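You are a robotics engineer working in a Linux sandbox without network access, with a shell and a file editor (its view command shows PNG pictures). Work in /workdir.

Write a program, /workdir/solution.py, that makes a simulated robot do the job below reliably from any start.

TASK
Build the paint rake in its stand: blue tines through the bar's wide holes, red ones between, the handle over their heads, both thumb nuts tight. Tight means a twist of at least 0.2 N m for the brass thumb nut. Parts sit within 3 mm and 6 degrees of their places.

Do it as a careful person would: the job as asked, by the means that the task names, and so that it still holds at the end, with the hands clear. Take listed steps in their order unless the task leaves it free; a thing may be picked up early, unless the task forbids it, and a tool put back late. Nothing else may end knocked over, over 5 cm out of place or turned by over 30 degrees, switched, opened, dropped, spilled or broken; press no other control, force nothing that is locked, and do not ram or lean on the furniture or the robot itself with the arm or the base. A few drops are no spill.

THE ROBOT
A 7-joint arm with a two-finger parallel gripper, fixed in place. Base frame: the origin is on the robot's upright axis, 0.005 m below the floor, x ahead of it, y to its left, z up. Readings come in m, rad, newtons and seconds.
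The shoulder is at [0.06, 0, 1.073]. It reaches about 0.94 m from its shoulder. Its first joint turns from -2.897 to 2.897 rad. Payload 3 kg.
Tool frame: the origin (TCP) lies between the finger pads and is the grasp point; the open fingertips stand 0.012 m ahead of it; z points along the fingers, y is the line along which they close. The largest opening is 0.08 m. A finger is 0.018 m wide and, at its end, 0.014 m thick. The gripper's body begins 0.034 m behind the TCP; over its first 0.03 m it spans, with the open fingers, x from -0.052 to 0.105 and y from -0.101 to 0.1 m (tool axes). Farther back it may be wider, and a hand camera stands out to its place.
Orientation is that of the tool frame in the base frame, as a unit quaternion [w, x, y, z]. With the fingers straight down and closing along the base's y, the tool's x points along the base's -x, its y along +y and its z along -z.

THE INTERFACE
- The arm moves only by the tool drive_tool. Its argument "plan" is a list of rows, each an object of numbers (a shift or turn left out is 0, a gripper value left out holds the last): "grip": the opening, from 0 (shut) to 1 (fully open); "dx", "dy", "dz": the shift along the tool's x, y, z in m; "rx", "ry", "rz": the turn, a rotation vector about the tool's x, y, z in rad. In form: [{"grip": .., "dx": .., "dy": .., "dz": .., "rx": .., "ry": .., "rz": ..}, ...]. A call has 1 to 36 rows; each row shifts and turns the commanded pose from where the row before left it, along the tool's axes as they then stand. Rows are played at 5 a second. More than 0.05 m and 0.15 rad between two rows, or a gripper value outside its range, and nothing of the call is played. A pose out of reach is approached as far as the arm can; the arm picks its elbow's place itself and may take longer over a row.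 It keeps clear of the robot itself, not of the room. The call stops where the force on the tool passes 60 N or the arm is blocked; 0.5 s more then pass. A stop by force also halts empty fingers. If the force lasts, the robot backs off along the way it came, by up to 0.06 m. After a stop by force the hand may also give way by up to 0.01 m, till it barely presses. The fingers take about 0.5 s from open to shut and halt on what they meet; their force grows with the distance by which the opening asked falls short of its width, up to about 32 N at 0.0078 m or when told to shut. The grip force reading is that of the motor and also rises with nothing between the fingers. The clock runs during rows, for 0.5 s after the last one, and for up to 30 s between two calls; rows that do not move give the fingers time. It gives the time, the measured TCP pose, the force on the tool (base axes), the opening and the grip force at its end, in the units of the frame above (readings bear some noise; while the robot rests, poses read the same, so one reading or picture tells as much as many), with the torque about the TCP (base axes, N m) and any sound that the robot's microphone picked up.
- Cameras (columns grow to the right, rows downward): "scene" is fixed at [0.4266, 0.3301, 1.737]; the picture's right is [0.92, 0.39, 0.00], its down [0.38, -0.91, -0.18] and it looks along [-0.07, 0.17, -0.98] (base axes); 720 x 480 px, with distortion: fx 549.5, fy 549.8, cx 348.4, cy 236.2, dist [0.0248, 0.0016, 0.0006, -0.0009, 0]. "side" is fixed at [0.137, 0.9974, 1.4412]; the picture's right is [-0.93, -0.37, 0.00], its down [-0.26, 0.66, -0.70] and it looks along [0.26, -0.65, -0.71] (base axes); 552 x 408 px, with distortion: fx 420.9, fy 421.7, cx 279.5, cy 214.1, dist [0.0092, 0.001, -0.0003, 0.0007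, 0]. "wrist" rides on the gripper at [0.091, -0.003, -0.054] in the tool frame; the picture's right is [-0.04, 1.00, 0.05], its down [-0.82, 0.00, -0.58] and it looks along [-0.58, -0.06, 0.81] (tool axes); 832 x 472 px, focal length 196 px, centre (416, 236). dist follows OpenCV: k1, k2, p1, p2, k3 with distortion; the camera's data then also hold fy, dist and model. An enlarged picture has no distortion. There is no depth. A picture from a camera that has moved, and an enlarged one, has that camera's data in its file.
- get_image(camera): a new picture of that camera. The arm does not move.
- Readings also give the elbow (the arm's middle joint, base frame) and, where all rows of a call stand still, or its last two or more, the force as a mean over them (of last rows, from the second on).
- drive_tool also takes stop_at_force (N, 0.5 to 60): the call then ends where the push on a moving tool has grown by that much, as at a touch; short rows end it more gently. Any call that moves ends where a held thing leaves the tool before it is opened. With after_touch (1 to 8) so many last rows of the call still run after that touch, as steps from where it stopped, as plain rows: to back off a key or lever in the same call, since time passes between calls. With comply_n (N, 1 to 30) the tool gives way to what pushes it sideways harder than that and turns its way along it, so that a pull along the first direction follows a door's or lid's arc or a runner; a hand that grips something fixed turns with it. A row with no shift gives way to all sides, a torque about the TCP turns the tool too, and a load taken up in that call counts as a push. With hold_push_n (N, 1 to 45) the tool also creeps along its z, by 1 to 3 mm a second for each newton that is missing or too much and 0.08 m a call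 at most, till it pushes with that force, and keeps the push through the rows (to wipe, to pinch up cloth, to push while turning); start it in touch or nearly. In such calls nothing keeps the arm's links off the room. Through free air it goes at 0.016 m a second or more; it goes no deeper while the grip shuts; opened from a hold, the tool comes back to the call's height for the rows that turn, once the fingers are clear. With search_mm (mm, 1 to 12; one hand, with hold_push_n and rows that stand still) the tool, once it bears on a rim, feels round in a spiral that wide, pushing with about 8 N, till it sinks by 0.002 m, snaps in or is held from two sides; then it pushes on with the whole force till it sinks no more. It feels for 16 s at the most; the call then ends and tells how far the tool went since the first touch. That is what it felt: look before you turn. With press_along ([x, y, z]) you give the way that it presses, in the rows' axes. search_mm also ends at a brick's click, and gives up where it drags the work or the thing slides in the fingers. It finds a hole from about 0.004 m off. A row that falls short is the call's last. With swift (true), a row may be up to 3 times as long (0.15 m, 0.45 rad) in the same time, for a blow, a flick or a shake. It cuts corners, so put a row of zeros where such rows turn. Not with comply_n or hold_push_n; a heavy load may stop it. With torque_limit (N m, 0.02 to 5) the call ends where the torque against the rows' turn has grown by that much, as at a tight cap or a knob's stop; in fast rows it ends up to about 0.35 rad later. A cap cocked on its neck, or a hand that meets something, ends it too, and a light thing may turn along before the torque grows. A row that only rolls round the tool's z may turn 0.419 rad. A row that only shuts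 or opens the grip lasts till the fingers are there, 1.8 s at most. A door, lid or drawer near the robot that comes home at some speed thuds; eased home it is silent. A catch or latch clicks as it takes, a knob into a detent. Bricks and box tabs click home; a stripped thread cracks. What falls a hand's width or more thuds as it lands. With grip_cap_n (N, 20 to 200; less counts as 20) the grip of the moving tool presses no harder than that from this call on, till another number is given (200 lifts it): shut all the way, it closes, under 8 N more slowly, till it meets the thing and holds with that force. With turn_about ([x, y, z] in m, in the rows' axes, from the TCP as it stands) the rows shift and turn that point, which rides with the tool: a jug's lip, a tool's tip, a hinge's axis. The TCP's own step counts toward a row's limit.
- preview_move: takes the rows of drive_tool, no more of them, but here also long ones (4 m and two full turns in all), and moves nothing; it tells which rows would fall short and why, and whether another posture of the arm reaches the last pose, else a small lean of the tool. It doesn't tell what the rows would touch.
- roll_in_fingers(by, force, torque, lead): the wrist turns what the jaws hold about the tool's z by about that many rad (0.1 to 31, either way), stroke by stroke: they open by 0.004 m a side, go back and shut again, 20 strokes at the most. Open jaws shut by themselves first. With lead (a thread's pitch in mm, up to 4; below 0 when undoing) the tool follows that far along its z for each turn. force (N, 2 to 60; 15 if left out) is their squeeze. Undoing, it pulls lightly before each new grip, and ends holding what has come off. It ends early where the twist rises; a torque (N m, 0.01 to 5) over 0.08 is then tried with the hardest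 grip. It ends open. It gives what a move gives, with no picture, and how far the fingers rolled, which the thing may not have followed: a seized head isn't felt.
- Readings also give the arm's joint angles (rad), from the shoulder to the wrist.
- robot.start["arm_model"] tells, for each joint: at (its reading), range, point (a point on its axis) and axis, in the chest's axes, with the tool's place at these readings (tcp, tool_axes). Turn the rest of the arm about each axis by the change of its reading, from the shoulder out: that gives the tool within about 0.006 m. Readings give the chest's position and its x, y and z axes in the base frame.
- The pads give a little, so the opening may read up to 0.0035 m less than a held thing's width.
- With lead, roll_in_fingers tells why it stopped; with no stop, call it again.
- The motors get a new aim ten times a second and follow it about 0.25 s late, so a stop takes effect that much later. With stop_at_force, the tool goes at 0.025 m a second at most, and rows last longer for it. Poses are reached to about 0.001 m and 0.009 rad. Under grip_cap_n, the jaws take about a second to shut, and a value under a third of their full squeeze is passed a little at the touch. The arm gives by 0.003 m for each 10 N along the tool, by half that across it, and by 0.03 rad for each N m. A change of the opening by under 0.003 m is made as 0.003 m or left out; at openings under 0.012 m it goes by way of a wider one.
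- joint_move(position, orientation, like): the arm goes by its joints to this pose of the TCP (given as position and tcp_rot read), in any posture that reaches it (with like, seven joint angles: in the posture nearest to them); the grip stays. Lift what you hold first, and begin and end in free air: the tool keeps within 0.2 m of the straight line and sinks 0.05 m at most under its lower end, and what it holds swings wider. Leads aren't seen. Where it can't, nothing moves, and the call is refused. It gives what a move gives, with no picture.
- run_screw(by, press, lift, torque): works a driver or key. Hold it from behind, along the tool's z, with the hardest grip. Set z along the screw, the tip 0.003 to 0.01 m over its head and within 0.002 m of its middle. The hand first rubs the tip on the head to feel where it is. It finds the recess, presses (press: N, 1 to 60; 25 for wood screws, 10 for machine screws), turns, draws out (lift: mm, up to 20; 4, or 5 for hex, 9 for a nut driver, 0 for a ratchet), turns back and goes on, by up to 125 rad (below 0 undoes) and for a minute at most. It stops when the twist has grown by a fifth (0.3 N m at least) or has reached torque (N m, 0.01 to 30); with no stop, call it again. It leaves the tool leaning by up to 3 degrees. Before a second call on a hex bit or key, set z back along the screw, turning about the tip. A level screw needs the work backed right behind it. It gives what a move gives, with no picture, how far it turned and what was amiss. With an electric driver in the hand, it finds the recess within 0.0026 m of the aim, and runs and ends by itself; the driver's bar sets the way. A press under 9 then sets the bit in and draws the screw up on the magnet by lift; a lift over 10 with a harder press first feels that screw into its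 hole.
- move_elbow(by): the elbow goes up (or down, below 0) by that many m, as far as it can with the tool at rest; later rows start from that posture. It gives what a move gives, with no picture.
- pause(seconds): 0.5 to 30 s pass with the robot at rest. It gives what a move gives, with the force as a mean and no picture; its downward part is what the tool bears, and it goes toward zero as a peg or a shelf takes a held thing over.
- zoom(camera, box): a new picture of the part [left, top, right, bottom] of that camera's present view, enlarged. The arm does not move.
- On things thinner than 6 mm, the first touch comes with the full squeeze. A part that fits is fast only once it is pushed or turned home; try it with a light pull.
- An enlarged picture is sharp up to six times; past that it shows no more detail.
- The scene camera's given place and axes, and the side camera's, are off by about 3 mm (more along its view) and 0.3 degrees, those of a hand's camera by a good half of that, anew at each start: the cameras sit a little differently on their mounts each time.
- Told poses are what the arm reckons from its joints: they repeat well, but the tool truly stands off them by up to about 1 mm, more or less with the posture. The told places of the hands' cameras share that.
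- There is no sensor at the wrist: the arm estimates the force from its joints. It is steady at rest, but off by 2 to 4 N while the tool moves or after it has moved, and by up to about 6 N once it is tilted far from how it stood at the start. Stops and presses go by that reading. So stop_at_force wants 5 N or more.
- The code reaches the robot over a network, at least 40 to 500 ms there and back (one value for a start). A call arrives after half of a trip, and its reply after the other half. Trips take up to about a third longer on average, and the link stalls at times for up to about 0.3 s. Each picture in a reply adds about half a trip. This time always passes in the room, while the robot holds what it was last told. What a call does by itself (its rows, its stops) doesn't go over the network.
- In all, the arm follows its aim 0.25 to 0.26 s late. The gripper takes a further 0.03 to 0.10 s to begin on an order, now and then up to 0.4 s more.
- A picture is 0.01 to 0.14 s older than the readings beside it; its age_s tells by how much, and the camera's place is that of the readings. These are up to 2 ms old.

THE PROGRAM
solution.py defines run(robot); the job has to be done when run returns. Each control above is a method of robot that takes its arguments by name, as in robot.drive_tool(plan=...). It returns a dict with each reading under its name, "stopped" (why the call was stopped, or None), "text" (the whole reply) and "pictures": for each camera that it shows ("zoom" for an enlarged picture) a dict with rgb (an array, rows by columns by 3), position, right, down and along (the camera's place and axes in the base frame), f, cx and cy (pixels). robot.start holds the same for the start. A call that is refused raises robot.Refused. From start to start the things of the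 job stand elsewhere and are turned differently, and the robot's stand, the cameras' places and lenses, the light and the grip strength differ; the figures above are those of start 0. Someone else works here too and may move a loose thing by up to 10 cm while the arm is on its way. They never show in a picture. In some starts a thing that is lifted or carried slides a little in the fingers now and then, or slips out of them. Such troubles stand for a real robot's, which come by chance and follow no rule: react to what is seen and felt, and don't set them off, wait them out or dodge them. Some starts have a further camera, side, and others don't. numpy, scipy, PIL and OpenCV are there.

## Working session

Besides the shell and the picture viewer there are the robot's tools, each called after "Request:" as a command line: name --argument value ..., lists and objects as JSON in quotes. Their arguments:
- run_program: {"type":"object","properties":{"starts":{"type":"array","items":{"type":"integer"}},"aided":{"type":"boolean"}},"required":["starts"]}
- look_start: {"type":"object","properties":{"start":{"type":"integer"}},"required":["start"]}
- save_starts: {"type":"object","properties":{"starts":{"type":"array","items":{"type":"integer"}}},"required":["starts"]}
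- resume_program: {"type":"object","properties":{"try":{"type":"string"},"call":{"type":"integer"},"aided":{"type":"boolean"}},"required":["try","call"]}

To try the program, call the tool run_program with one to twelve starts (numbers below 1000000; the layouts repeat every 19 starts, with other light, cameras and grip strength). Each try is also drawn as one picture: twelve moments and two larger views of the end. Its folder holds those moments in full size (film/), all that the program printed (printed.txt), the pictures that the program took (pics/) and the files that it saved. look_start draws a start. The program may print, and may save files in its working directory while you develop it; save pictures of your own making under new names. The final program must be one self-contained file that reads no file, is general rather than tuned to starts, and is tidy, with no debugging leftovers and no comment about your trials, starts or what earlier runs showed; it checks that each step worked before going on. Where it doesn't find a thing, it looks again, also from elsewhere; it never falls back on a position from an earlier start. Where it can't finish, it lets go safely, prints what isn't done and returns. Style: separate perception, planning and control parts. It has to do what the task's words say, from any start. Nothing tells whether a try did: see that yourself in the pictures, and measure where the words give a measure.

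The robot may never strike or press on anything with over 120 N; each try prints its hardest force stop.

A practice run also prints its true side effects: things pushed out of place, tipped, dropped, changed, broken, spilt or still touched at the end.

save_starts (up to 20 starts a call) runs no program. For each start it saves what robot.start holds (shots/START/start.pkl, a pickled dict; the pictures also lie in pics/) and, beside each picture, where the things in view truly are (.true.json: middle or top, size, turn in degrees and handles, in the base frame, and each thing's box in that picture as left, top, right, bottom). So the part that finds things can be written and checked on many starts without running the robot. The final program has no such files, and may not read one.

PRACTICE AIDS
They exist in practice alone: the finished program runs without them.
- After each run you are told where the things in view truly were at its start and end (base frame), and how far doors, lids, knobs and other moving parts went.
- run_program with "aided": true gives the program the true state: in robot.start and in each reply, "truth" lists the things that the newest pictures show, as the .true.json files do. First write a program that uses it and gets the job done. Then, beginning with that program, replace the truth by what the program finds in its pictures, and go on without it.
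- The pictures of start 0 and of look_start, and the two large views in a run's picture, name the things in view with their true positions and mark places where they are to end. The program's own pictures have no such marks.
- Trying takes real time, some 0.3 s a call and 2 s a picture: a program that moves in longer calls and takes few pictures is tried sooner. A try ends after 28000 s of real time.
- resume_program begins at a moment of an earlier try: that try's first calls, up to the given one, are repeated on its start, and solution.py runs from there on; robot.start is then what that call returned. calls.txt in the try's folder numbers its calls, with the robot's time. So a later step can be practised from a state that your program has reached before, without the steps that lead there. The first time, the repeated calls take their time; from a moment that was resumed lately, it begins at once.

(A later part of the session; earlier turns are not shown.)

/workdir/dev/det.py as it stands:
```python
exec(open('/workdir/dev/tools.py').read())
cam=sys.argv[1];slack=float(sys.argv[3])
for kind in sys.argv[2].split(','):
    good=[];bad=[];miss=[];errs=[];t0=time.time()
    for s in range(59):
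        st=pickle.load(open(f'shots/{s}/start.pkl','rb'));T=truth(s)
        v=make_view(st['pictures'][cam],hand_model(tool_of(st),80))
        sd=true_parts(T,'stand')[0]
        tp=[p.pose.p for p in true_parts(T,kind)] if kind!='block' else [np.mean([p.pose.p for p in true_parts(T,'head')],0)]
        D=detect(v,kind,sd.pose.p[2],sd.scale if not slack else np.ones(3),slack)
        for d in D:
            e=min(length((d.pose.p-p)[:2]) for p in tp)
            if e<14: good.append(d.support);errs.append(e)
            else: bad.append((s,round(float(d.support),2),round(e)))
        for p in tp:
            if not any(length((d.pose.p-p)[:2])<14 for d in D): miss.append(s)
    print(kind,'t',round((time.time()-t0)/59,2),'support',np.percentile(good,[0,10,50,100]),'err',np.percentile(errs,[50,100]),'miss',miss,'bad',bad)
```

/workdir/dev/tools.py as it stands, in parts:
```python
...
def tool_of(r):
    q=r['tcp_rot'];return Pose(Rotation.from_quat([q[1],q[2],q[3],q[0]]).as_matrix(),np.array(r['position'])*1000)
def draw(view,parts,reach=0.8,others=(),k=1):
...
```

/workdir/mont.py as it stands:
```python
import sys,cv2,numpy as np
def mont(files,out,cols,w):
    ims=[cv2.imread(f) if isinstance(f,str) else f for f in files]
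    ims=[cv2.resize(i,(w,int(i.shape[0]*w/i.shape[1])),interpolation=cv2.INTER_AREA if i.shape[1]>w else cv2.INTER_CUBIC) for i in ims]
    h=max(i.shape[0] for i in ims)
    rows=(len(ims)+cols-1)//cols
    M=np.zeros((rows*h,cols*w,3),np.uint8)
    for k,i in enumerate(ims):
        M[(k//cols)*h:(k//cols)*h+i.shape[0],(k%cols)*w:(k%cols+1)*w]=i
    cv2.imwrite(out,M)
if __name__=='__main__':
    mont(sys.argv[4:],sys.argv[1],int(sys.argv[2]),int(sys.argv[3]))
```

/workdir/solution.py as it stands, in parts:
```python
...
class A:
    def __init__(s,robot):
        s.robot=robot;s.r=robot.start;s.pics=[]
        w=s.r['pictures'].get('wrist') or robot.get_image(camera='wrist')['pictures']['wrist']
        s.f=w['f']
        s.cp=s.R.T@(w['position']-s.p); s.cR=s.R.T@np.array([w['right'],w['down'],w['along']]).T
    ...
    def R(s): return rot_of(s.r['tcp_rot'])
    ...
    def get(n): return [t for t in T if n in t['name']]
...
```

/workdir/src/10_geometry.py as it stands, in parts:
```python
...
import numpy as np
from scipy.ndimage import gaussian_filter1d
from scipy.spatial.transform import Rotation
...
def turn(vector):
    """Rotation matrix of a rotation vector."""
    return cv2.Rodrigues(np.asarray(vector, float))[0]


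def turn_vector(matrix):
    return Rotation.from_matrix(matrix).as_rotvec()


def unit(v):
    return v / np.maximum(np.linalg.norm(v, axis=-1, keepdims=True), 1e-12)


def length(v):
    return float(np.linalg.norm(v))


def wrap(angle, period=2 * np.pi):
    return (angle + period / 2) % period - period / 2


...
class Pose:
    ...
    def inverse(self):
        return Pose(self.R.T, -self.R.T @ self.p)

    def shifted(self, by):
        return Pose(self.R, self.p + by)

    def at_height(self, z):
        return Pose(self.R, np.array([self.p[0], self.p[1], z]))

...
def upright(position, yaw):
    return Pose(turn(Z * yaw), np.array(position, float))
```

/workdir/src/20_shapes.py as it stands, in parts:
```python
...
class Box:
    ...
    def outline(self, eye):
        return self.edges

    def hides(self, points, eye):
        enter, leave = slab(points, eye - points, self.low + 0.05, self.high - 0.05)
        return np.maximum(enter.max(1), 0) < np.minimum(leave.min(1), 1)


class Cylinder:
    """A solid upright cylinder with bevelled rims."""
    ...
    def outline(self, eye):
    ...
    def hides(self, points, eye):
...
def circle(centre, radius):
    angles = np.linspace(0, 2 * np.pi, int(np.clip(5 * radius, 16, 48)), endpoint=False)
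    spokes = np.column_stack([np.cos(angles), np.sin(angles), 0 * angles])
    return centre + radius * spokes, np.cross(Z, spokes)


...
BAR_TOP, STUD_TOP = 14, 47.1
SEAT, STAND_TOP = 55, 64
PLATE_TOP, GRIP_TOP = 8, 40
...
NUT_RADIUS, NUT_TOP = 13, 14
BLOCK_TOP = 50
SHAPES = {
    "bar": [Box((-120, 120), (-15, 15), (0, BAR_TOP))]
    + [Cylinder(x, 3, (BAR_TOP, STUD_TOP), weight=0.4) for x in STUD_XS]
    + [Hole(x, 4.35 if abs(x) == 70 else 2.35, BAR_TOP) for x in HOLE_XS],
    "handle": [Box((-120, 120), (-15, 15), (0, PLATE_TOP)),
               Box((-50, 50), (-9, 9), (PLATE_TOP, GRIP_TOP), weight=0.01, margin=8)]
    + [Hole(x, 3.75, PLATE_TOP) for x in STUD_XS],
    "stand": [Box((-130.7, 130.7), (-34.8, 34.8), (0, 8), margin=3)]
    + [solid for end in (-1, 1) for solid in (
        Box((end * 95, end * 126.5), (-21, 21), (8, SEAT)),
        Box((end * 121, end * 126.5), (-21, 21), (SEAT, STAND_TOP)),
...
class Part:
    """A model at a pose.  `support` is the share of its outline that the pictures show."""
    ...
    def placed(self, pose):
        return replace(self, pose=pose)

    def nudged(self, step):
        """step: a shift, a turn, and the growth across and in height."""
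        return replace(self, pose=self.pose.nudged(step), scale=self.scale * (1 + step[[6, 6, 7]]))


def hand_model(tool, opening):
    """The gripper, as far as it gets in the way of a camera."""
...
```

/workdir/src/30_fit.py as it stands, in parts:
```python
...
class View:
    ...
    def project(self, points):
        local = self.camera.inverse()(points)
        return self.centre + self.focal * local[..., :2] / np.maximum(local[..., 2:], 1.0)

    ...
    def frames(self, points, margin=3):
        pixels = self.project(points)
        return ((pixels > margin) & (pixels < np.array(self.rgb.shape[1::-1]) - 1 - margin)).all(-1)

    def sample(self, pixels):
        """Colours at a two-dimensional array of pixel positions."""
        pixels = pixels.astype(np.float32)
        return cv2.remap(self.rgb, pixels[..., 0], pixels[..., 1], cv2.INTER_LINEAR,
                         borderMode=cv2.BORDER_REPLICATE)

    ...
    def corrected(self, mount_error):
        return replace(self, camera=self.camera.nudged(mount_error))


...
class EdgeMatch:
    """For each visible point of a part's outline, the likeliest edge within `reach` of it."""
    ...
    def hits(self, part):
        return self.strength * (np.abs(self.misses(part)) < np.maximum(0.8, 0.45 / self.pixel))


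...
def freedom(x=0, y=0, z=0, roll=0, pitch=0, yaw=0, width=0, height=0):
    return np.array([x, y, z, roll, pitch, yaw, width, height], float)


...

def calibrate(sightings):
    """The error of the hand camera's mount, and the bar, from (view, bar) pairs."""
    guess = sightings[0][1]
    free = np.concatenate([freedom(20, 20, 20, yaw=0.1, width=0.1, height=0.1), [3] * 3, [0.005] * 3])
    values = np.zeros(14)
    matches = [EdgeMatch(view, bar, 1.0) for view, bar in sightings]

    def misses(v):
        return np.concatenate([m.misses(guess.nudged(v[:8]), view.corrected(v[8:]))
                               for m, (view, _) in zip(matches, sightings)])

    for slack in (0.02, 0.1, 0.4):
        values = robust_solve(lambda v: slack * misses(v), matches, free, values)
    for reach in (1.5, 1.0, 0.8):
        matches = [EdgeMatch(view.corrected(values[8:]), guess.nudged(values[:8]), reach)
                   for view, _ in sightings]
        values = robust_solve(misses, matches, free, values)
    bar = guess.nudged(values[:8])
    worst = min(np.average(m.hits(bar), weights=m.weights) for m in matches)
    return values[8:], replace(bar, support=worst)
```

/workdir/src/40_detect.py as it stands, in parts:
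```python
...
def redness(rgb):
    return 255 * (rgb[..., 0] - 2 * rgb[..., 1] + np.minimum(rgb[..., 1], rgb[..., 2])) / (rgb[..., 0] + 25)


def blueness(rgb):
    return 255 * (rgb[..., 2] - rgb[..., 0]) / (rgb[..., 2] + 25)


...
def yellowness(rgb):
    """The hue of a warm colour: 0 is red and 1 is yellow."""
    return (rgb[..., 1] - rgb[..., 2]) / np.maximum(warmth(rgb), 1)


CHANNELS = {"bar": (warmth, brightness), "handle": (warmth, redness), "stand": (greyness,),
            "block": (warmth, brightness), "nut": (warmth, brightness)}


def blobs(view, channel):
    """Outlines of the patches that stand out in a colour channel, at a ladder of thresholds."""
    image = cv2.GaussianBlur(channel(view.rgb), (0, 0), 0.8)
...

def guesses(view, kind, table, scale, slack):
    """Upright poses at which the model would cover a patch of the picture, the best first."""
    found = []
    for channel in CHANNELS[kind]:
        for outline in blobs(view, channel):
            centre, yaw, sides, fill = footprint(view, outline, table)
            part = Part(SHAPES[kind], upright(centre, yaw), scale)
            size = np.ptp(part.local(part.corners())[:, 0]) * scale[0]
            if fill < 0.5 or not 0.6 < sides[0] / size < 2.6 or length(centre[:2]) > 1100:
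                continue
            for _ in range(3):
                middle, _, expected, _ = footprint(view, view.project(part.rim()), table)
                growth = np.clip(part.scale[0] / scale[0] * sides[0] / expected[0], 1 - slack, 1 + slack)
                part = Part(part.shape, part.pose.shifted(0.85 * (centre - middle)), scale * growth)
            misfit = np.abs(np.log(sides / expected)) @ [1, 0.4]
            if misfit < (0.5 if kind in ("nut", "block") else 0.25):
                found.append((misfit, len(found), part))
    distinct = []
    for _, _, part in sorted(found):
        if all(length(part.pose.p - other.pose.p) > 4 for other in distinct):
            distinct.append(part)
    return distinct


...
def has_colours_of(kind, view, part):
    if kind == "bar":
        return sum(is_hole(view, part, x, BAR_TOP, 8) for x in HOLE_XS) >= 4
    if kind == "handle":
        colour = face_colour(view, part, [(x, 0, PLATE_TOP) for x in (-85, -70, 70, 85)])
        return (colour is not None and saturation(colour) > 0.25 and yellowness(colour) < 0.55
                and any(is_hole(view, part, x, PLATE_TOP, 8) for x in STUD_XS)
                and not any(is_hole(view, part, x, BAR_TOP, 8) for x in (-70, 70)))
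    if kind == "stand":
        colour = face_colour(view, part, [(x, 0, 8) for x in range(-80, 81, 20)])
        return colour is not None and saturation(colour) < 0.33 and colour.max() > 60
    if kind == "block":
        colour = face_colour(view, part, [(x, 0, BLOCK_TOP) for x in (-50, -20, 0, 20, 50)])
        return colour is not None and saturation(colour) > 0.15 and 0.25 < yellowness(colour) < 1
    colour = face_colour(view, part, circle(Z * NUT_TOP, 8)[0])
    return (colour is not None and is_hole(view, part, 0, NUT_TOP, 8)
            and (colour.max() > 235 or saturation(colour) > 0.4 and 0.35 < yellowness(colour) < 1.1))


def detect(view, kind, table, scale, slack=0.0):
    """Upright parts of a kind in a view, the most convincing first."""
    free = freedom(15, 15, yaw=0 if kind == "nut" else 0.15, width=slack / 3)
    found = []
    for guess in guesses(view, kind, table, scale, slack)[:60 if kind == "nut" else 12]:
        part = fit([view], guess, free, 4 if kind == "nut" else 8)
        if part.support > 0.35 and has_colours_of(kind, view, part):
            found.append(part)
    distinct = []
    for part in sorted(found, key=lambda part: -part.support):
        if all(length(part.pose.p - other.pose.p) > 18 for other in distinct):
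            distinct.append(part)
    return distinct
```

```bash
cd /workdir && python3 - <<'E'
f='/workdir/src/40_detect.py';s=open(f).read()
s=s.replace("def guesses(view","def patch_guesses(view")
s=s.replace('''    distinct = []
    for _, _, part in sorted(found):
        if all(length(part.pose.p - other.pose.p) > 4 for other in distinct):
            distinct.append(part)
    return distinct
''','''    return distinct([part for _, _, part in sorted(found)], 4)[:60 if kind == "nut" else 10]


def distinct(parts, apart):
    kept = []
    for part in parts:
        if all(length(part.pose.p - other.pose.p) > apart for other in kept):
            kept.append(part)
    return kept


def edge_directions(view, points):
    """The edges of a view on a level grid, as complex numbers of twice their angle."""
    pixels = view.project(points)
    image = cv2.GaussianBlur(np.sqrt(view.sample(pixels) + 8) @ EDGE_COLOURS.T, (0, 0), 1.0)
    slope = (cv2.Sobel(image, -1, 1, 0) + 1j * cv2.Sobel(image, -1, 0, 1)) / 8
    doubled = (slope ** 2).sum(-1)
    return -doubled / (np.abs(doubled) + 0.03) * view.frames(points, 6)


def edge_guesses(view, kind, around, scale, cell=2.0, cells=384):
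    """Upright poses near a point of the table at which the model's level edges meet the view's."""
    points, tangents = (np.vstack(column) for column in
                        zip(*(solid.outline(1000 * X) for solid in SHAPES[kind])))
    steps = (np.arange(cells) - cells // 2) * cell
    grid = np.stack(np.meshgrid(steps, steps, [0]), -1)[:, :, 0] + around
    levels = [(fft2(edge_directions(view, grid + Z * z * scale[2])),
               (points[:, 2] == z) & (tangents[:, 2] == 0)) for z in FACE_LEVELS[kind]]
    best, best_yaw = np.zeros((2, cells, cells), np.float32)
    for yaw in np.radians(np.arange(0, 1 if kind == "nut" else 180, 2)):
        spectrum = 0
        for directions, chosen in levels:
            spots = np.round(points[chosen] * scale @ turn(Z * yaw).T / cell).astype(int)
            template = np.zeros((cells, cells), np.complex64)
            template[spots[:, 1], spots[:, 0]] = (tangents[chosen] @ [1, 1j, 0] * np.exp(1j * yaw)) ** 2
            spectrum = spectrum + directions * fft2(template).conj()
        votes = ifft2(spectrum).real
        best_yaw[votes > best] = yaw
        best = np.maximum(best, votes)
    peaks = np.argwhere((best == cv2.dilate(best, np.ones((9, 9)))) & (best > 0))
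    peaks = sorted(map(tuple, peaks), key=lambda peak: -best[peak])[:10]
    return [Part(SHAPES[kind], upright(grid[peak], best_yaw[peak]), scale) for peak in peaks]
''')
s=s.replace('''"stand": (greyness,),
            "block": (warmth, brightness), "nut": (warmth, brightness)}
''','''"stand": (greyness,),
            "block": (warmth, brightness), "nut": (warmth, brightness)}
FACE_LEVELS = {"bar": (BAR_TOP,), "handle": (PLATE_TOP,), "stand": (FOOT_TOP, STAND_TOP),
               "block": (BLOCK_TOP,), "nut": (NUT_TOP,)}
LEAST_SUPPORT = {"bar": 0.6, "handle": 0.6, "stand": 0.42, "block": 0.55, "nut": 0.55}
''').replace("(x, 0, 8) for x in range","(x, 0, FOOT_TOP) for x in range")
s=s[:s.index("def detect(")]+'''def confirmed(view, kind, guesses, slack=0.0):
    """The guesses that fit the view in outline and colour, the most convincing first."""
    free = freedom(15, 15, yaw=0 if kind == "nut" else 0.15, width=slack)
    parts = [fit([view], guess, free, 4 if kind == "nut" else 6) for guess in guesses]
    parts = [part for part in parts
             if part.support > LEAST_SUPPORT[kind] and has_colours_of(kind, view, part)]
    return distinct(sorted(parts, key=lambda part: -part.support), 18)


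def detect(view, kind, around, scale):
    """Upright parts of a kind on the table, within some 400 mm of a point on it."""
    guesses = patch_guesses(view, kind, around[2], scale, 0.0) + edge_guesses(view, kind, around, scale)
    return confirmed(view, kind, [guess for guess in guesses if length(guess.pose.p - around) < 550])


'''
open(f,'w').write(s)
f='/workdir/src/20_shapes.py';s=open(f).read()
s=s.replace("SEAT, STAND_TOP = 55, 64","FOOT_TOP, SEAT, STAND_TOP = 8, 55, 64").replace("(0, 8), margin","(0, FOOT_TOP), margin").replace("(8, SEAT)","(FOOT_TOP, SEAT)")
open(f,'w').write(s)
f='/workdir/src/10_geometry.py';s=open(f).read()
s=s.replace("from scipy.ndimage","from scipy.fft import fft2, ifft2\nfrom scipy.ndimage")
open(f,'w').write(s)
E
sed -i 's/D=detect(.*/D=detect(v,kind,true_parts(T,"bar")[0].pose.p,sd.scale)[:2 if kind=="nut" else 1]/' dev/det.py
python3 dev/det.py scene stand,nut 0 > /tmp/a & python3 dev/det.py scene block,bar 0 >/tmp/b; wait; cat /tmp/a /tmp/b | cut -c1-600
```

```text
stand t 0.68 support [0.59 0.63 0.72 0.87] err [ 3.72 11.11] miss [] bad []
nut t 0.63 support [0.7  0.8  0.84 1.  ] err [ 3.23 10.67] miss [29, 49] bad []
block t 0.42 support [0.61 0.72 0.9  1.  ] err [ 3.78 11.12] miss [51] bad [(51, 0.71, 322)]
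bar t 0.58 support [0.84 0.86 0.94 0.99] err [3.58 9.67] miss [20, 49] bad []
```

```bash
cd /workdir && df -h . | tail -1 && cat > src/45_measure.py <<'E'
def triangulate(first, second):
    """The bar at its true height and size, from two (view, bar) pairs that assumed a height."""
    eyes = [view.camera.p for view, _ in (first, second)]
    rays = [bar.at(Z * BAR_TOP) - view.camera.p for view, bar in (first, second)]
    sizes = [240 * bar.scale[0] for _, bar in (first, second)]
    system = np.vstack([np.column_stack([rays[0], -rays[1]]), [sizes[0], -sizes[1]]])
    gap = np.append(eyes[1] - eyes[0], 0)
    factors = np.linalg.lstsq(system, gap, rcond=None)[0]
    if length(system @ factors - gap) > 20:
        return None
    return rescaled(*second, second[1].scale * factors[1])


def rescaled(view, part, scale):
    """The part at another size, moved along the line of sight so that it looks the same."""
    place = view.camera.p + (part.pose.p - view.camera.p) * scale[0] / part.scale[0]
    return replace(part, pose=Pose(part.pose.R, place), scale=scale)


def head_colour(view, head):
    """'red' or 'blue' if a tine's head fills this place, else None."""
    points = head.at([(x, y, z) for x in (-3, 0, 3) for y in (-3, 0, 3) for z in (3, 6, 9)])
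    seen = view.frames(points) & ~view.hand.hides(points, view.camera.p)
    if not seen.any():
        return None
    colours = view.colours(points[seen])
    if np.mean(blueness(colours) > 25) > 0.6:
        return "blue"
    if np.mean((redness(colours) > 70) & (yellowness(colours) < 0.2)) > 0.6:
        return "red"
    return None


def seated_tine(view, holder, seat):
    """A tine's head as it would sit on a hole of the block or the bar, and the colour there."""
    head = Part(SHAPES["head"], Pose(holder.pose.R, holder.at(seat)), holder.scale)
    return head, head_colour(view, head)


E
cat > src/50_planning.py <<'E'
# =============================================================================
# Planning
# =============================================================================

SHOULDER = np.array([60.0, 0.0, 1073.0])
WRIST_BACK, WRIST_ASIDE = 207, 88       # from the TCP to the centre of the wrist
EASY_REACH, FULL_REACH = 700, 716       # from the shoulder to the centre of the wrist
ROLL_MIDDLE, ROLL_RANGE = 0.785, 2.5    # of the last joint, counted from the arm's bearing
FINGERTIP = 12
FINGERS_DOWN = np.diag([-1.0, 1.0, -1.0])
PALM = Box((-52, 45), (-101, 101), (-400, -34))
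CAMERA = Box((45, 105), (-32, 32), (-400, -34))


def bearing(point):
    return float(np.arctan2(point[1] - SHOULDER[1], point[0] - SHOULDER[0]))


def heading(yaw):
    return np.array([np.cos(yaw), np.sin(yaw), 0.0])


def tool_at(position, facing, pitch=0.0, roll=0.0):
    """Fingers down and the camera looking towards `facing`; then leant about the tool's y and x."""
    return Pose(turn(Z * facing) @ FINGERS_DOWN @ turn(Y * pitch) @ turn(X * roll),
                np.array(position, float))


def wrist_roll(position, facing):
    """How far the last joint is from the middle of its range."""
    return wrap(facing - bearing(position) - ROLL_MIDDLE)


def facing_and_lean(tool):
    """The tool's yaw, unwrapped as the last joint demands, and the turn that leans it."""
    axis = np.cross(-Z, tool.R[:, 2])
    lean = unit(axis) * np.arctan2(length(axis), -tool.R[2, 2])
    facing = Pose(turn(-lean) @ tool.R @ FINGERS_DOWN).yaw
    return bearing(tool.p) + ROLL_MIDDLE + wrist_roll(tool.p, facing), lean


def facing_along(part):
    """That direction along a part which leaves the last joint more room."""
    return min((part.pose.yaw, part.pose.yaw + np.pi), key=lambda yaw: abs(wrist_roll(part.pose.p, yaw)))


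def facing_across(part):
    return bearing(part.pose.p) + wrap(part.pose.yaw + np.pi / 2 - bearing(part.pose.p), np.pi)


def turned_towards(part, yaw):
    """A part that is the same from both ends, with its x axis nearest to a yaw."""
    flipped = abs(wrap(part.pose.yaw - yaw)) > np.pi / 2
    return part.placed(part.pose @ Pose(turn(Z * np.pi * flipped)))


def stretch(tool):
    """How far the wrist's centre is from the shoulder."""
    axis = tool.R[:, 2]
    inwards = SHOULDER - tool.p + WRIST_BACK * axis
    return length(inwards - WRIST_ASIDE * unit(inwards - (inwards @ axis) * axis))


def within_reach(tool):
    """The pose, drawn towards the robot as far as the arm needs."""
    while stretch(tool) > EASY_REACH:
        tool = tool.shifted(-5 * heading(bearing(tool.p)))
    return tool


def path(start, end, stride):
    """Poses from one pose to another, at most `stride` and a small turn apart."""
    (facing0, lean0), (facing1, lean1) = facing_and_lean(start), facing_and_lean(end)
    swing = abs(facing1 - facing0) + length(lean1 - lean0)
    count = int(max(length(end.p - start.p) / stride, swing / 0.14)) + 1
    return [Pose(turn(lean0 + t * (lean1 - lean0)) @ tool_at(end.p, facing0 + t * (facing1 - facing0)).R,
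                 start.p + t * (end.p - start.p)) for t in np.arange(1, count + 1) / count]


def viewpoint(target, facing, height, ahead=0.25):
    """The tool `height` above a point, which the camera sees `ahead` of straight down (a slope)."""
    return within_reach(tool_at(target + Z * height + heading(facing) * (90 - ahead * (height + 54)), facing))


def calibration_poses(bar):
    """Shifted, leant and turned views of the bar, which between them fix the camera's mount."""
    top, facing = bar.at(Z * BAR_TOP), facing_across(bar)
    middle = viewpoint(top, facing, 150)
    poses = [viewpoint(top, facing - 1.2, 150, 0.55)] if wrist_roll(top, facing) > 1.2 - ROLL_RANGE else []
    poses += [middle.nudged(step) for step in (
        (0, -110, 0, 0, 0, 0), (0, -55, 0, -0.35, 0, 0), (0, 55, 0, 0.35, 0, 0), (0, 110, 0, 0, 0, 0))]
    return poses + [viewpoint(top, facing + angle, 150, 0.55) for angle in (1.2, 2.4)]


def distance_to(box, points):
    """Distances from points to a box, below zero inside it."""
    beyond = np.maximum(box.low - points, points - box.high)
    return np.linalg.norm(np.maximum(beyond, 0), axis=1) + np.minimum(beyond.max(1), 0)


def clearance(tool, opening, obstacles):
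    """The least distance from the hand to some points."""
    half = opening / 2
    boxes = (PALM, CAMERA, Box((-9, 9), (-half - 14, half + 14), (-34, FINGERTIP)),
             Box((-11, 11), (-half - 30, half + 30), (-34, -12)))
    points = tool.inverse()(obstacles)
    return min(distance_to(box, points).min(initial=1000) for box in boxes)


def best_grasp(options, opening, obstacles):
    """Of (tool pose, drawback) pairs, the pose that is best for room, reach and drawback."""
    def cost(option):
        tool, drawback = option
        room = clearance(tool, opening, obstacles)
        roll = abs(wrist_roll(tool.p, facing_and_lean(tool)[0]))
        return (drawback + 30 * max(4 - room, 0) + 0.5 * max(25 - room, 0)
                + 5 * max(stretch(tool) - EASY_REACH, 0) + 200 * max(stretch(tool) - FULL_REACH, 0)
                + 10000 * max(roll - ROLL_RANGE, 0))

    return min(options, key=cost)[0]


def lengthwise_grasps(part, height, offsets):
    """Grasps across a long part, `offsets` ahead of its middle; the first offset is the best."""
    return [(tool_at(part.pose.p + Z * height + heading(facing) * offset, facing),
             0.1 * abs(offset - offsets[0]) + 2 * abs(wrist_roll(part.pose.p, facing)))
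            for facing in (part.pose.yaw, part.pose.yaw + np.pi) for offset in offsets]


def round_grasps(point, facing):
    """Upright grasps of a round part from all sides; `facing` is the best."""
    return [(tool_at(point, yaw), 2 * abs(wrist_roll(point, yaw) - wrist_roll(point, facing)))
            for yaw in facing + np.radians(np.arange(0, 360, 10))]


E
cat > src/60_control.py <<'E'
# =============================================================================
# Control: the robot
# =============================================================================

class Failure(Exception):
    """A step could not be done."""


class Robot:
    """The robot's controls in millimetres and absolute poses."""

    def __init__(self, api):
        self.api = api
        self.reply = api.pause(seconds=0.5)
        self.aim = self.pose
        self.grip = self.opening
        self.mount_error = np.zeros(6)
        self.lens = make_view(api.get_image(camera="wrist")["pictures"]["wrist"], self.hand)
        self.mount = self.pose.inverse() @ self.lens.camera

    @property
    def pose(self):
        w, *xyz = self.reply["tcp_rot"]
        return Pose(Rotation.from_quat([*xyz, w]).as_matrix(), 1000 * np.array(self.reply["position"]))

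    @property
    def opening(self):
        return 1000 * self.reply["opening"]

    @property
    def hand(self):
        return hand_model(self.pose, self.opening)

    def look_from_above(self):
        return make_view(self.api.get_image(camera="scene")["pictures"]["scene"], self.hand)

    def look(self, points=None, margin=12):
        """A picture of the hand camera, enlarged to hold the points with a margin in pixels."""
        size = np.array(self.lens.rgb.shape[1::-1])
        share, middle = 1.0, size / 2
        if points is not None:
            pixels = np.clip(replace(self.lens, camera=self.pose @ self.mount).project(points), 0, size)
            share = max(*(np.ptp(pixels, axis=0) + 2 * margin) / size, 1 / 6)
            middle = (pixels.min(0) + pixels.max(0)) / 2
        if share > 0.9:
            picture = self.api.get_image(camera="wrist")["pictures"]["wrist"]
        else:
            corner = np.clip(middle - share * size / 2, 0, size * (1 - share))
            box = [int(value) for value in (*corner, *(corner + share * size))]
            picture = self.api.zoom(camera="wrist", box=box)["pictures"]["zoom"]
        view = make_view(picture, self.hand)
        hand = hand_model(view.camera @ self.mount.inverse(), self.opening)
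        return replace(view, hand=hand).corrected(self.mount_error)

    def play(self, poses, **options):
        """Drives through the poses.  Tells whether the way was free."""
        for first in range(0, len(poses), 36):
            rows = []
            for pose in poses[first:first + 36]:
                step = self.aim.inverse() @ pose
                numbers = np.round([*step.p / 1000, *turn_vector(step.R), self.grip / 80], 7)
                rows.append(dict(zip(("dx", "dy", "dz", "rx", "ry", "rz", "grip"), numbers.tolist())))
                self.aim = pose
            self.reply = self.api.drive_tool(plan=rows, **options)
            if self.reply["stopped"] or length(self.pose.p - self.aim.p) > 6:
                self.aim = self.pose
                return False
        return True

    def move(self, *goals, opening=None, stride=40):
        """Moves through free air and learns a little of how the arm stands off its aim."""
        self.grip = min(self.grip if opening is None else opening, 80)
        legs = [pose for start, end in zip((self.aim, *goals), goals) for pose in path(start, end, stride)]
        free = self.play(legs + [goals[-1]])
        error = self.aim.inverse() @ self.pose
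        trace('   moved', error.p, turn_vector(error.R) * 1000)
        self.aim = self.aim.nudged(0.4 * np.concatenate([error.p, turn_vector(error.R)]))
        return free

    def travel(self, goal, height, opening=None):
        """Goes up to at least `height`, across, and to the goal."""
        level = max(height, min(self.aim.p[2], goal.p[2]))
        corners = [pose.at_height(level) for pose in (self.aim, goal) if pose.p[2] < level - 1]
        return self.move(*corners, goal, opening=opening)

    def feel(self, goal, stride=1.0, force=7):
        """Goes slowly to the goal, or until a touch.  Tells whether it got there."""
        return self.play(path(self.aim, goal, stride), stop_at_force=force)

    def rise(self, by, stride=20):
        return self.move(self.aim.shifted(Z * by), stride=stride)

    def set_jaws(self, opening):
        self.grip = opening
        self.play([self.aim])

    def roll(self, angle, lead, force, torque):
        self.reply = self.api.roll_in_fingers(by=angle, lead=lead, force=force, torque=torque)
        self.aim, self.grip = self.pose, self.opening
        return self.reply["text"]


E
cat > src/70_job.py <<'E'
# =============================================================================
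# Control: the job
# =============================================================================

LYING = freedom(5, 5, 2, yaw=0.05)
HELD = freedom(5, 0.5, 5, 0.01, 0.1, 0.01)


class Job:
    def __init__(self, robot):
        self.robot = robot
        self.parts = {}

    def survey(self):
        robot = self.robot
        table = robot.pose.p[2] - 300
        above = robot.look_from_above()
        first = confirmed(above, "bar", patch_guesses(above, "bar", table, np.ones(3), 0.35), 0.1)[0]
        robot.move(viewpoint(first.pose.p, facing_across(first), 300), opening=80)
        view = robot.look()
        second = confirmed(view, "bar", patch_guesses(view, "bar", table, np.ones(3), 0.35), 0.1)[0]
        bar = triangulate((above, first), (view, second))
        trace('bar', view, bar)
        sightings = []
        for pose in calibration_poses(bar):
            robot.move(pose)
            view = robot.look(bar.corners(), 25)
            found = confirmed(view, "bar", patch_guesses(view, "bar", bar.pose.p[2], bar.scale, 0.15) + [bar], 0.1)
            trace('sighting', view, *found)
            if found:
                bar = turned_towards(fit([view], found[0], freedom(3, 3, 3, 0.01, 0.01, 0.02, 0.02, 0.1), 3), bar.pose.yaw)
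                sightings.append((view, bar))
        robot.mount_error, bar = calibrate(sightings)
        trace('calibrated', robot.mount_error[:3], robot.mount_error[3:] * 1000, bar, bar.scale * 100)
        self.table, self.scale = bar.pose.p[2], bar.scale
        self.safe = self.table + 165
        self.parts["bar"] = bar
        for kind in ("stand", "handle", "block"):
            self.parts[kind] = detect(above, kind, bar.pose.p, self.scale)[0]
        self.nuts = detect(above, "nut", bar.pose.p, self.scale)[:2]
        trace('survey', above, *self.parts.values(), *self.nuts)

    def obstacles(self, *but):
        return np.vstack([part.at(solid.outline(1000 * X)[0]) for name, part in self.parts.items() if name not in but for solid in part.shape])

    def locate(self, kind, part, facing=None):
        robot = self.robot
        facing = facing_across(part) if facing is None else facing
        robot.travel(viewpoint(part.pose.p, facing, 165), self.safe, 80)
        view = robot.look(part.corners(), 30)
        found = detect(view, kind, part.pose.p, self.scale)
        if not found:
            view = robot.look()
            found = detect(view, kind, part.pose.p, self.scale)
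        part = fit([view], min(found, key=lambda p: length(p.pose.p - part.pose.p)), LYING, 2)
        trace('located', kind, view, part)
        return part

    def pick(self, part, grasp, opening, lift):
        robot = self.robot
        robot.travel(grasp.shifted(Z * 35), self.safe, opening)
        view = robot.look(part.corners())
        again = fit([view], part, LYING, 3)
        trace('before grasp', view, part, again)
        robot.feel(grasp, stride=4)
        robot.set_jaws(0)
        grip = robot.pose.inverse() @ part.pose
        robot.rise(lift)
        return grip

    def in_hand(self, view, kind, grip, free=HELD):
        part = fit([view], Part(SHAPES[kind], view.hand.pose @ grip, self.scale), free, 3)
        new = view.hand.pose.inverse() @ part.pose
        trace('in hand', kind, view, part, grip.p, new.p, turn_vector(new.R @ grip.R.T) * 1000)
        return part, new

    def settle(self, goal, grip, points, tolerance):
        robot = self.robot
        for _ in range(6):
            error = np.linalg.norm(((robot.pose @ grip)(points) - (goal @ grip)(points))[:, :2], axis=1).max()
            trace('settle', error)
            if error < tolerance:
                return
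            robot.move(goal.shifted(Z * 5), goal)

    def seat_bar(self):
        robot = self.robot
        stand = self.parts["stand"] = self.locate("stand", self.parts["stand"])
        bar = self.parts["bar"] = self.locate("bar", self.parts["bar"])
        grasp = best_grasp(lengthwise_grasps(bar, FINGERTIP + 2, [0, *range(-60, 61, 5)]), 46, self.obstacles()[self.obstacles()[:, 2] > self.table + 25])
        stand = turned_towards(stand, bar.pose.yaw)
        grip = self.pick(bar, grasp, 46, 90)
        seat = Pose(stand.pose.R, stand.at(Z * SEAT))
        robot.move((seat @ grip.inverse()).shifted(Z * 30))
        view = robot.look()
        held, grip = self.in_hand(view, "bar", grip)
        trace('stand again', view, stand, fit([view], stand, LYING, 2, [held]))
        goal = seat @ grip.inverse()
        robot.move(goal.shifted(Z * 14))
        self.settle(goal.shifted(Z * 14), grip, np.array([[-120, 0, 0], [120, 0, 0]]), 0.6)
        robot.feel(goal.shifted(-Z * 4))
        trace('bar down', robot.pose.p - goal.p)
        robot.set_jaws(46)
        robot.rise(60)
        view = robot.look()
        self.parts["bar"] = fit([view], bar.placed(seat), freedom(3, 3, 3, 0.05, 0.05, 0.05), 3)
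        trace('bar seated', view, self.parts["bar"], seat.inverse()(self.parts["bar"].pose.p))

    def set_tines(self):
        robot = self.robot
        facing = facing_along(self.parts["bar"])
        block = self.parts["block"] = self.locate("block", self.parts["block"], facing)
        view = robot.look(block.corners())
        stock = [seated_tine(view, block, (x, y, BLOCK_TOP)) for x in (-40, 0, 40) for y in (-22, 22)]
        trace('stock', view, *[s[0] for s in stock], [s[1] for s in stock])
        self.parts["bar"] = turned_towards(self.parts["bar"], facing)
        for x in HOLE_XS[::-1]:
            colour = "blue" if abs(x) == 70 else "red"
            head, _ = stock.pop([s[1] for s in stock].index(colour))
            grasp = best_grasp(round_grasps(head.pose.p + Z * (FINGERTIP + 1.5), facing), 24, self.obstacles("block"))
            robot.travel(grasp.shifted(Z * 25), self.table + 140, 24)
            view = robot.look(head.corners())
            found = fit([view], head, freedom(3, 3, 0.3), 3)
            trace('head', view, head, found)
            grasp = grasp.shifted(found.pose.p - head.pose.p)
            robot.feel(grasp, stride=4)
            robot.set_jaws(0)
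            grip = Pose(FINGERS_DOWN, Z * (robot.pose.p[2] - found.pose.p[2]))
            robot.rise(SHAFT * self.scale[2] + 8)
            bar = self.parts["bar"]
            hole = bar.at((x, 0, BAR_TOP))
            tip = -Z * SHAFT * self.scale[2]
            robot.travel(tool_at(hole + Z * (grip(tip)[2] + 8), facing), bar.at(Z * STUD_TOP)[2] + grip(tip)[2] + 10)
            view = robot.look(np.vstack([robot.pose([(0, 0, -8)]), bar.at([(x - 35, y, BAR_TOP) for y in (-20, 20)])]))
            held, seen = self.in_hand(view, colour, grip, freedom(1, 1, 1, 0.03, 0.03))
            trace('tip', seen(tip), grip(tip))
            bar = self.parts["bar"] = fit([view], bar, freedom(2, 2, 0.5, yaw=0.02), 2.5, [held])
            trace('hole', view, bar, bar.at((x, 0, BAR_TOP)) - hole)
            hole = bar.at((x, 0, BAR_TOP))
            goal = tool_at(hole + Z * (grip(tip)[2] + 2), facing)
            robot.move(goal)
            self.settle(goal, grip, tip[None], 0.4)
            if robot.feel(goal.shifted(-Z * 10)):
                robot.feel(goal.shifted(tip - Z * 1.5), stride=3)
            trace('tine down', robot.pose.p - goal.p - tip)
            robot.set_jaws(24)
            robot.rise(30)
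            view = robot.look(bar.at([(x + dx, y, z) for dx in (-30, 30) for y in (-20, 20) for z in (0, 30)]))
            trace('tine set', view, *seated_tine(view, bar, (x, 0, BAR_TOP)))

    def lay_handle(self):
        robot = self.robot
        bar = self.parts["bar"]
        heads = [Part(SHAPES["head"], Pose(bar.pose.R, bar.at((x, 0, BAR_TOP))), self.scale) for x in HOLE_XS]
        robot.travel(viewpoint(bar.pose.p, facing_across(bar), 100), self.table + 150, 80)
        view = robot.look(bar.corners())
        bar = self.parts["bar"] = fit([view], bar, LYING, 2, heads)
        trace('bar with tines', view, bar)
        handle = self.parts["handle"] = self.locate("handle", self.parts["handle"])
        grasp = best_grasp(lengthwise_grasps(handle, (GRIP_TOP - 10) * self.scale[2], [-25, -15, 0]), 36, self.obstacles("handle"))
        grip = self.pick(handle, grasp, 36, 103 * self.scale[2] + 15)
        bar = turned_towards(bar, handle.pose.yaw)
        seat = Pose(bar.pose.R, bar.at(Z * (BAR_TOP + HEAD_TOP)))
        free = 22 * self.scale[2]
        robot.move((seat @ grip.inverse()).shifted(Z * (free + 12) - 45 * heading(facing_across(bar))))
        view = robot.look()
        held, grip = self.in_hand(view, "handle", grip)
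        trace('bar again', view, bar, fit([view], bar, LYING, 2, [held, *heads]))
        goal = seat @ grip.inverse()
        robot.move(goal.shifted(Z * (free + 12)), goal.shifted(Z * (free + 3)))
        self.settle(goal.shifted(Z * (free + 3)), grip, np.array([[-100, 0, 0], [100, 0, 0]]), 0.4)
        self.in_hand(robot.look(), "handle", grip)
        robot.feel(goal.shifted(-Z * 4))
        trace('handle down', robot.pose.p - goal.p)
        robot.set_jaws(36)
        robot.rise(40)
        robot.travel(viewpoint(seat.p, facing_across(bar), 90), self.table + 150, 80)
        view = robot.look(handle.placed(seat).corners())
        self.parts["handle"] = fit([view], handle.placed(seat), freedom(3, 3, 3, 0.05, 0.05, 0.05), 3)
        trace('handle seated', view, self.parts["handle"], seat.inverse()(self.parts["handle"].pose.p))

    def screw_nuts(self):
        robot = self.robot
        for nut, x in zip(self.nuts, STUD_XS):
            nut = self.locate("nut", nut, bearing(nut.pose.p))
            bar = self.parts["bar"]
            facing = facing_across(bar)
            grasp = best_grasp(round_grasps(nut.pose.p + Z * (FINGERTIP + 2.5), facing), 42, self.obstacles())
            grip = self.pick(nut, grasp, 42, 150)
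            grip = Pose(FINGERS_DOWN, Z * grip.p[2])
            top = bar.at((x, 0, 48))
            robot.travel(tool_at(top + Z * (grip.p[2] + 25), facing), self.safe)
            view = robot.look(np.vstack([robot.pose([(0, 0, -8)]), bar.at([(x + dx, y, 30) for dx in (-20, 20) for y in (-20, 20)])]))
            held, seen = self.in_hand(view, "nut", grip, freedom(1, 1, 1, 0.01, 0.01))
            trace('stud', view, Part([Cylinder(x, 3, (34, STUD_TOP))], bar.pose, self.scale), self.parts["handle"])
            goal = tool_at(top + Z * (grip.p[2] + 3), facing)
            robot.move(goal)
            self.settle(goal, grip, np.zeros((1, 3)), 0.4)
            robot.feel(goal.shifted(-Z * 12))
            trace('nut down', robot.pose.p - goal.p + Z * 3)
            for _ in range(5):
                text = robot.roll(25, 1.0, 15, 0.3)
                trace('rolled', robot.pose.p - goal.p + Z * 3)
                trace('nut', robot.look(np.vstack([robot.pose([(0, 0, -8)]), bar.at([(x + dx, y, 30) for dx in (-20, 20) for y in (-20, 20)])])))
                if robot.pose.p[2] < goal.p[2] - 16:
                    break
            robot.rise(60)


def run(robot):
    job = Job(Robot(robot))
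    job.survey()
    job.seat_bar()
    job.set_tines()
    job.lay_handle()
    job.screw_nuts()
E
cat > dev/tracer.py <<'E'


# ---- development tracing (not part of the final program) ----
import pickle as _pickle, traceback as _tb, time as _time
np.set_printoptions(precision=2, suppress=True, linewidth=250)
_S = dict(log=None, pics=0, calls=0, rec=[], ids={})
_make_view = make_view
def make_view(picture, hand):
    v = _make_view(picture, hand); _S['ids'][id(v.rgb)] = picture.get('_n'); return v
def _kind(p):
    return next((k for k, s in SHAPES.items() if s is p.shape), 'part')
def _fmt(a):
    if isinstance(a, Part): return f"<{_kind(a)} {a.pose.p} yaw {np.degrees(a.pose.yaw):.2f} tilt {np.degrees(a.pose.tilt):.1f} sup {a.support:.2f}>"
    if isinstance(a, View): return f"[pic {_S['ids'].get(id(a.rgb))} rec {len(_S['rec'])}]"
    if isinstance(a, Pose): return f"<{a.p} {np.degrees(turn_vector(a.R))}>"
    if isinstance(a, (float, np.floating)): return f"{a:.2f}"
    return str(a)
def trace(*args):
    print(*map(_fmt, args), file=_S['log'], flush=True)
    v = next((a for a in args if isinstance(a, View)), None)
    if v is not None:
        dots = []
        for p in args:
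            if isinstance(p, Part):
                m = EdgeMatch(v, p, 0.8); dots.append(np.column_stack([v.project(p.at(m.points)), m.hits(p)]).astype(np.float32))
        _S['rec'].append(dict(tag=args[0], pic=_S['ids'].get(id(v.rgb)), cam=(v.camera.R, v.camera.p), hand=(v.hand.pose.R, v.hand.pose.p, 2 * (v.hand.shape[-2].low[1] + .5)),
            parts=[(_kind(p), p.pose.R, p.pose.p, p.scale) for p in args if isinstance(p, Part)], dots=dots))
class _Proxy:
    def __init__(s, api): s._a = api; s.start = api.start; s.Refused = api.Refused; s._last = set()
    def __getattr__(s, name):
        def call(**k):
            d = {a: b for a, b in k.items() if a != 'plan'}
            try: r = getattr(s._a, name)(**k)
            except s._a.Refused as e:
                trace('  # REFUSED', name, d, e); raise
            _S['calls'] += 1
            for p in r.get('pictures', {}).values(): p['_n'] = _S['pics']; _S['pics'] += 1
            if 'position' in r and not r.get('pictures'):
                known = ('clock', 'position', 'tcp_rot', 'wrist_force', 'moment', 'opening', 'grip_force', 'joint', 'elbow', 'chest', 'mean force')
                extra = [l for l in r['text'].split('\n') if not l.startswith(known)]
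                trace(f"  #{_S['calls']}", name[:5], len(k.get('plan', [])), d or '', 't', r['clock'], np.array(r['position']) * 1000, 'F', r['wrist_force'], 'Mz', r['moment'][2], 'open', r['opening'] * 1000, r['grip_force'], 'q', np.array(r['joint angles'])[[2, 3, 6]], *(['STOP', r['stopped']] if r['stopped'] else []), *extra)
            if r.get('truth'):
                now = {(t['name'], tuple(t['centre']), t['yaw'], t['tilt']) for t in r['truth'] if any(w in t['name'] for w in ('rake', 'tine', 'nut'))}
                if now - s._last: trace('  truth', *sorted(now - s._last))
                s._last |= now
            return r
        return call
_run = run
def run(robot):
    _S['log'] = open('log.txt', 'w'); t0 = _time.time()
    try: _run(_Proxy(robot))
    except Exception:
        trace('CRASH', _tb.format_exc()); print('CRASH', _tb.format_exc()[-300:])
    trace('END real', _time.time() - t0, 'pics', _S['pics'])
    _pickle.dump(_S['rec'], open('rec.pkl', 'wb'))
E
cat > build.sh <<'E'
#!/bin/bash
# build.sh dev [extra files] | final
cd /workdir
if [ "$1" = final ]; then cat src/*.py | grep -vE '^\s*trace\(' > solution.py
else shift; cat src/*.py "$@" dev/tracer.py > solution.py; fi
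python3 -c "import ast;ast.parse(open('/workdir/solution.py').read())"
E
cat >> dev/tools.py <<'E'
def trace(*a): pass
class Run:
    def __init__(s,d):
        s.d=glob.glob(f'/workdir/runs/{d}')[0];s.rec=pickle.load(open(s.d+'/rec.pkl','rb'))
        s.files=[f for f in sorted(glob.glob(s.d+'/pics/*.png'),key=lambda f:int(os.path.basename(f).split('_')[0])) if not os.path.basename(f).startswith('000')]
    def view(s,i):
        r=s.rec[i];f=s.files[r['pic']];p=json.load(open(f[:-3]+'json'));p['rgb']=cv2.imread(f)[...,::-1]
        return replace(make_view(p,hand_model(Pose(*r['hand'][:2]),r['hand'][2])),camera=Pose(*r['cam']))
    def parts(s,i): return [Part(SHAPES.get(k),Pose(R,p),sc) for k,R,p,sc in s.rec[i]['parts']]
    def image(s,i):
        im=np.clip(s.view(i).rgb,0,255).astype(np.uint8)[...,::-1].copy()
        for d in s.rec[i]['dots']:
            for u in d: cv2.circle(im,tuple(np.round(u[:2]*16).astype(int)),14,(0,255,0) if u[2]>.5 else (255,0,255),-1,cv2.LINE_AA,4)
        cv2.putText(im,f"{i} {s.rec[i]['tag']}",(5,25),0,.8,(0,255,255),2);return im
E
cat > show.py <<'E'
exec(open('/workdir/dev/tools.py').read())
ims=[]
for a in sys.argv[1:]:
    if '_' in a: R=Run(a.replace('_','_start'))
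    elif a.lstrip('-').isdigit(): ims.append(R.image(int(a)%len(R.rec)))
    else: ims+=[R.image(i) for i,r in enumerate(R.rec) if r['tag']==a]
n=len(ims);mont(ims,'/workdir/v/m1.png',1 if n==1 else 2 if n<=4 else 3,832 if n<=2 else 700 if n<=4 else 560)
E
chmod +x build.sh; ./build.sh dev
```

```text
/dev/vda        252G  1.9G   80G   3% /
```

Request:
run_program --starts '[3]' --aided true

```text
start 3: the program ran to its end; ended at 452 s after 176 calls; force stops 0; side effects: none; picture: runs/008_start3/film.png
truly, at the start (base frame, m): grey rake stand middle [0.464, 0.527, 0.826], turned -31.0 degrees; rake bar middle [0.346, 0.417, 0.818], turned -44.0 degrees; broad blue tine middle [0.232, 0.655, 0.828], turned -36.0 degrees; fine red tine middle [0.202, 0.687, 0.828], turned -45.0 degrees; fine red tine middle [0.262, 0.623, 0.828], turned 105.0 degrees; fine red tine middle [0.267, 0.688, 0.828], turned -20.0 degrees; fine red tine middle [0.298, 0.656, 0.828], turned -6.0 degrees; broad blue tine middle [0.237, 0.72, 0.828], turned 168.0 degrees; rake handle middle [0.64, 0.188, 0.814], turned -35.0 degrees; brass thumb nut middle [0.642, 0.331, 0.8], turned -102.0 degrees; brass thumb nut middle [0.672, 0.262, 0.8], turned 69.0 degrees
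truly, at the end (base frame, m): grey rake stand middle [0.464, 0.527, 0.826], turned -31.0 degrees; rake bar middle [0.463, 0.528, 0.876], turned -31.0 degrees; broad blue tine middle [0.397, 0.568, 0.848], turned -44.0 degrees; fine red tine middle [0.502, 0.504, 0.848], turned -44.0 degrees; fine red tine middle [0.45, 0.536, 0.848], turned 124.0 degrees; fine red tine middle [0.477, 0.52, 0.848], turned -20.0 degrees; fine red tine middle [0.424, 0.552, 0.848], turned -42.0 degrees; broad blue tine middle [0.528, 0.489, 0.848], turned 170.0 degrees; rake handle middle [0.482, 0.545, 0.912], turned -44.0 degrees; brass thumb nut middle [0.557, 0.471, 0.891], turned -41.0 degrees; brass thumb nut middle [0.209, 0.498, 0.8], turned -139.0 degrees; tine block middle [0.25, 0.671, 0.819], turned -46.0 degrees; rubber dabber middle [0.462, 0.694, 0.832], turned -65.0 degrees; teaspoon middle [0.396, 0.818, 0.803], turned -61.0 degrees; fork middle [0.443, 0.816, 0.805], turned -65.0 degrees; plastic paint spreader middle [0.548, 0.74, 0.8], turned -63.0 degrees
```

```bash
cd /workdir && grep -vE "^   moved|^  truth|^sighting" runs/006_start3/log.txt | grep -E "^[^ ]|STOP|roll_|^  File|^    " | cut -c1-330
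```

```text
grep: runs/006_start3/log.txt: No such file or directory
```

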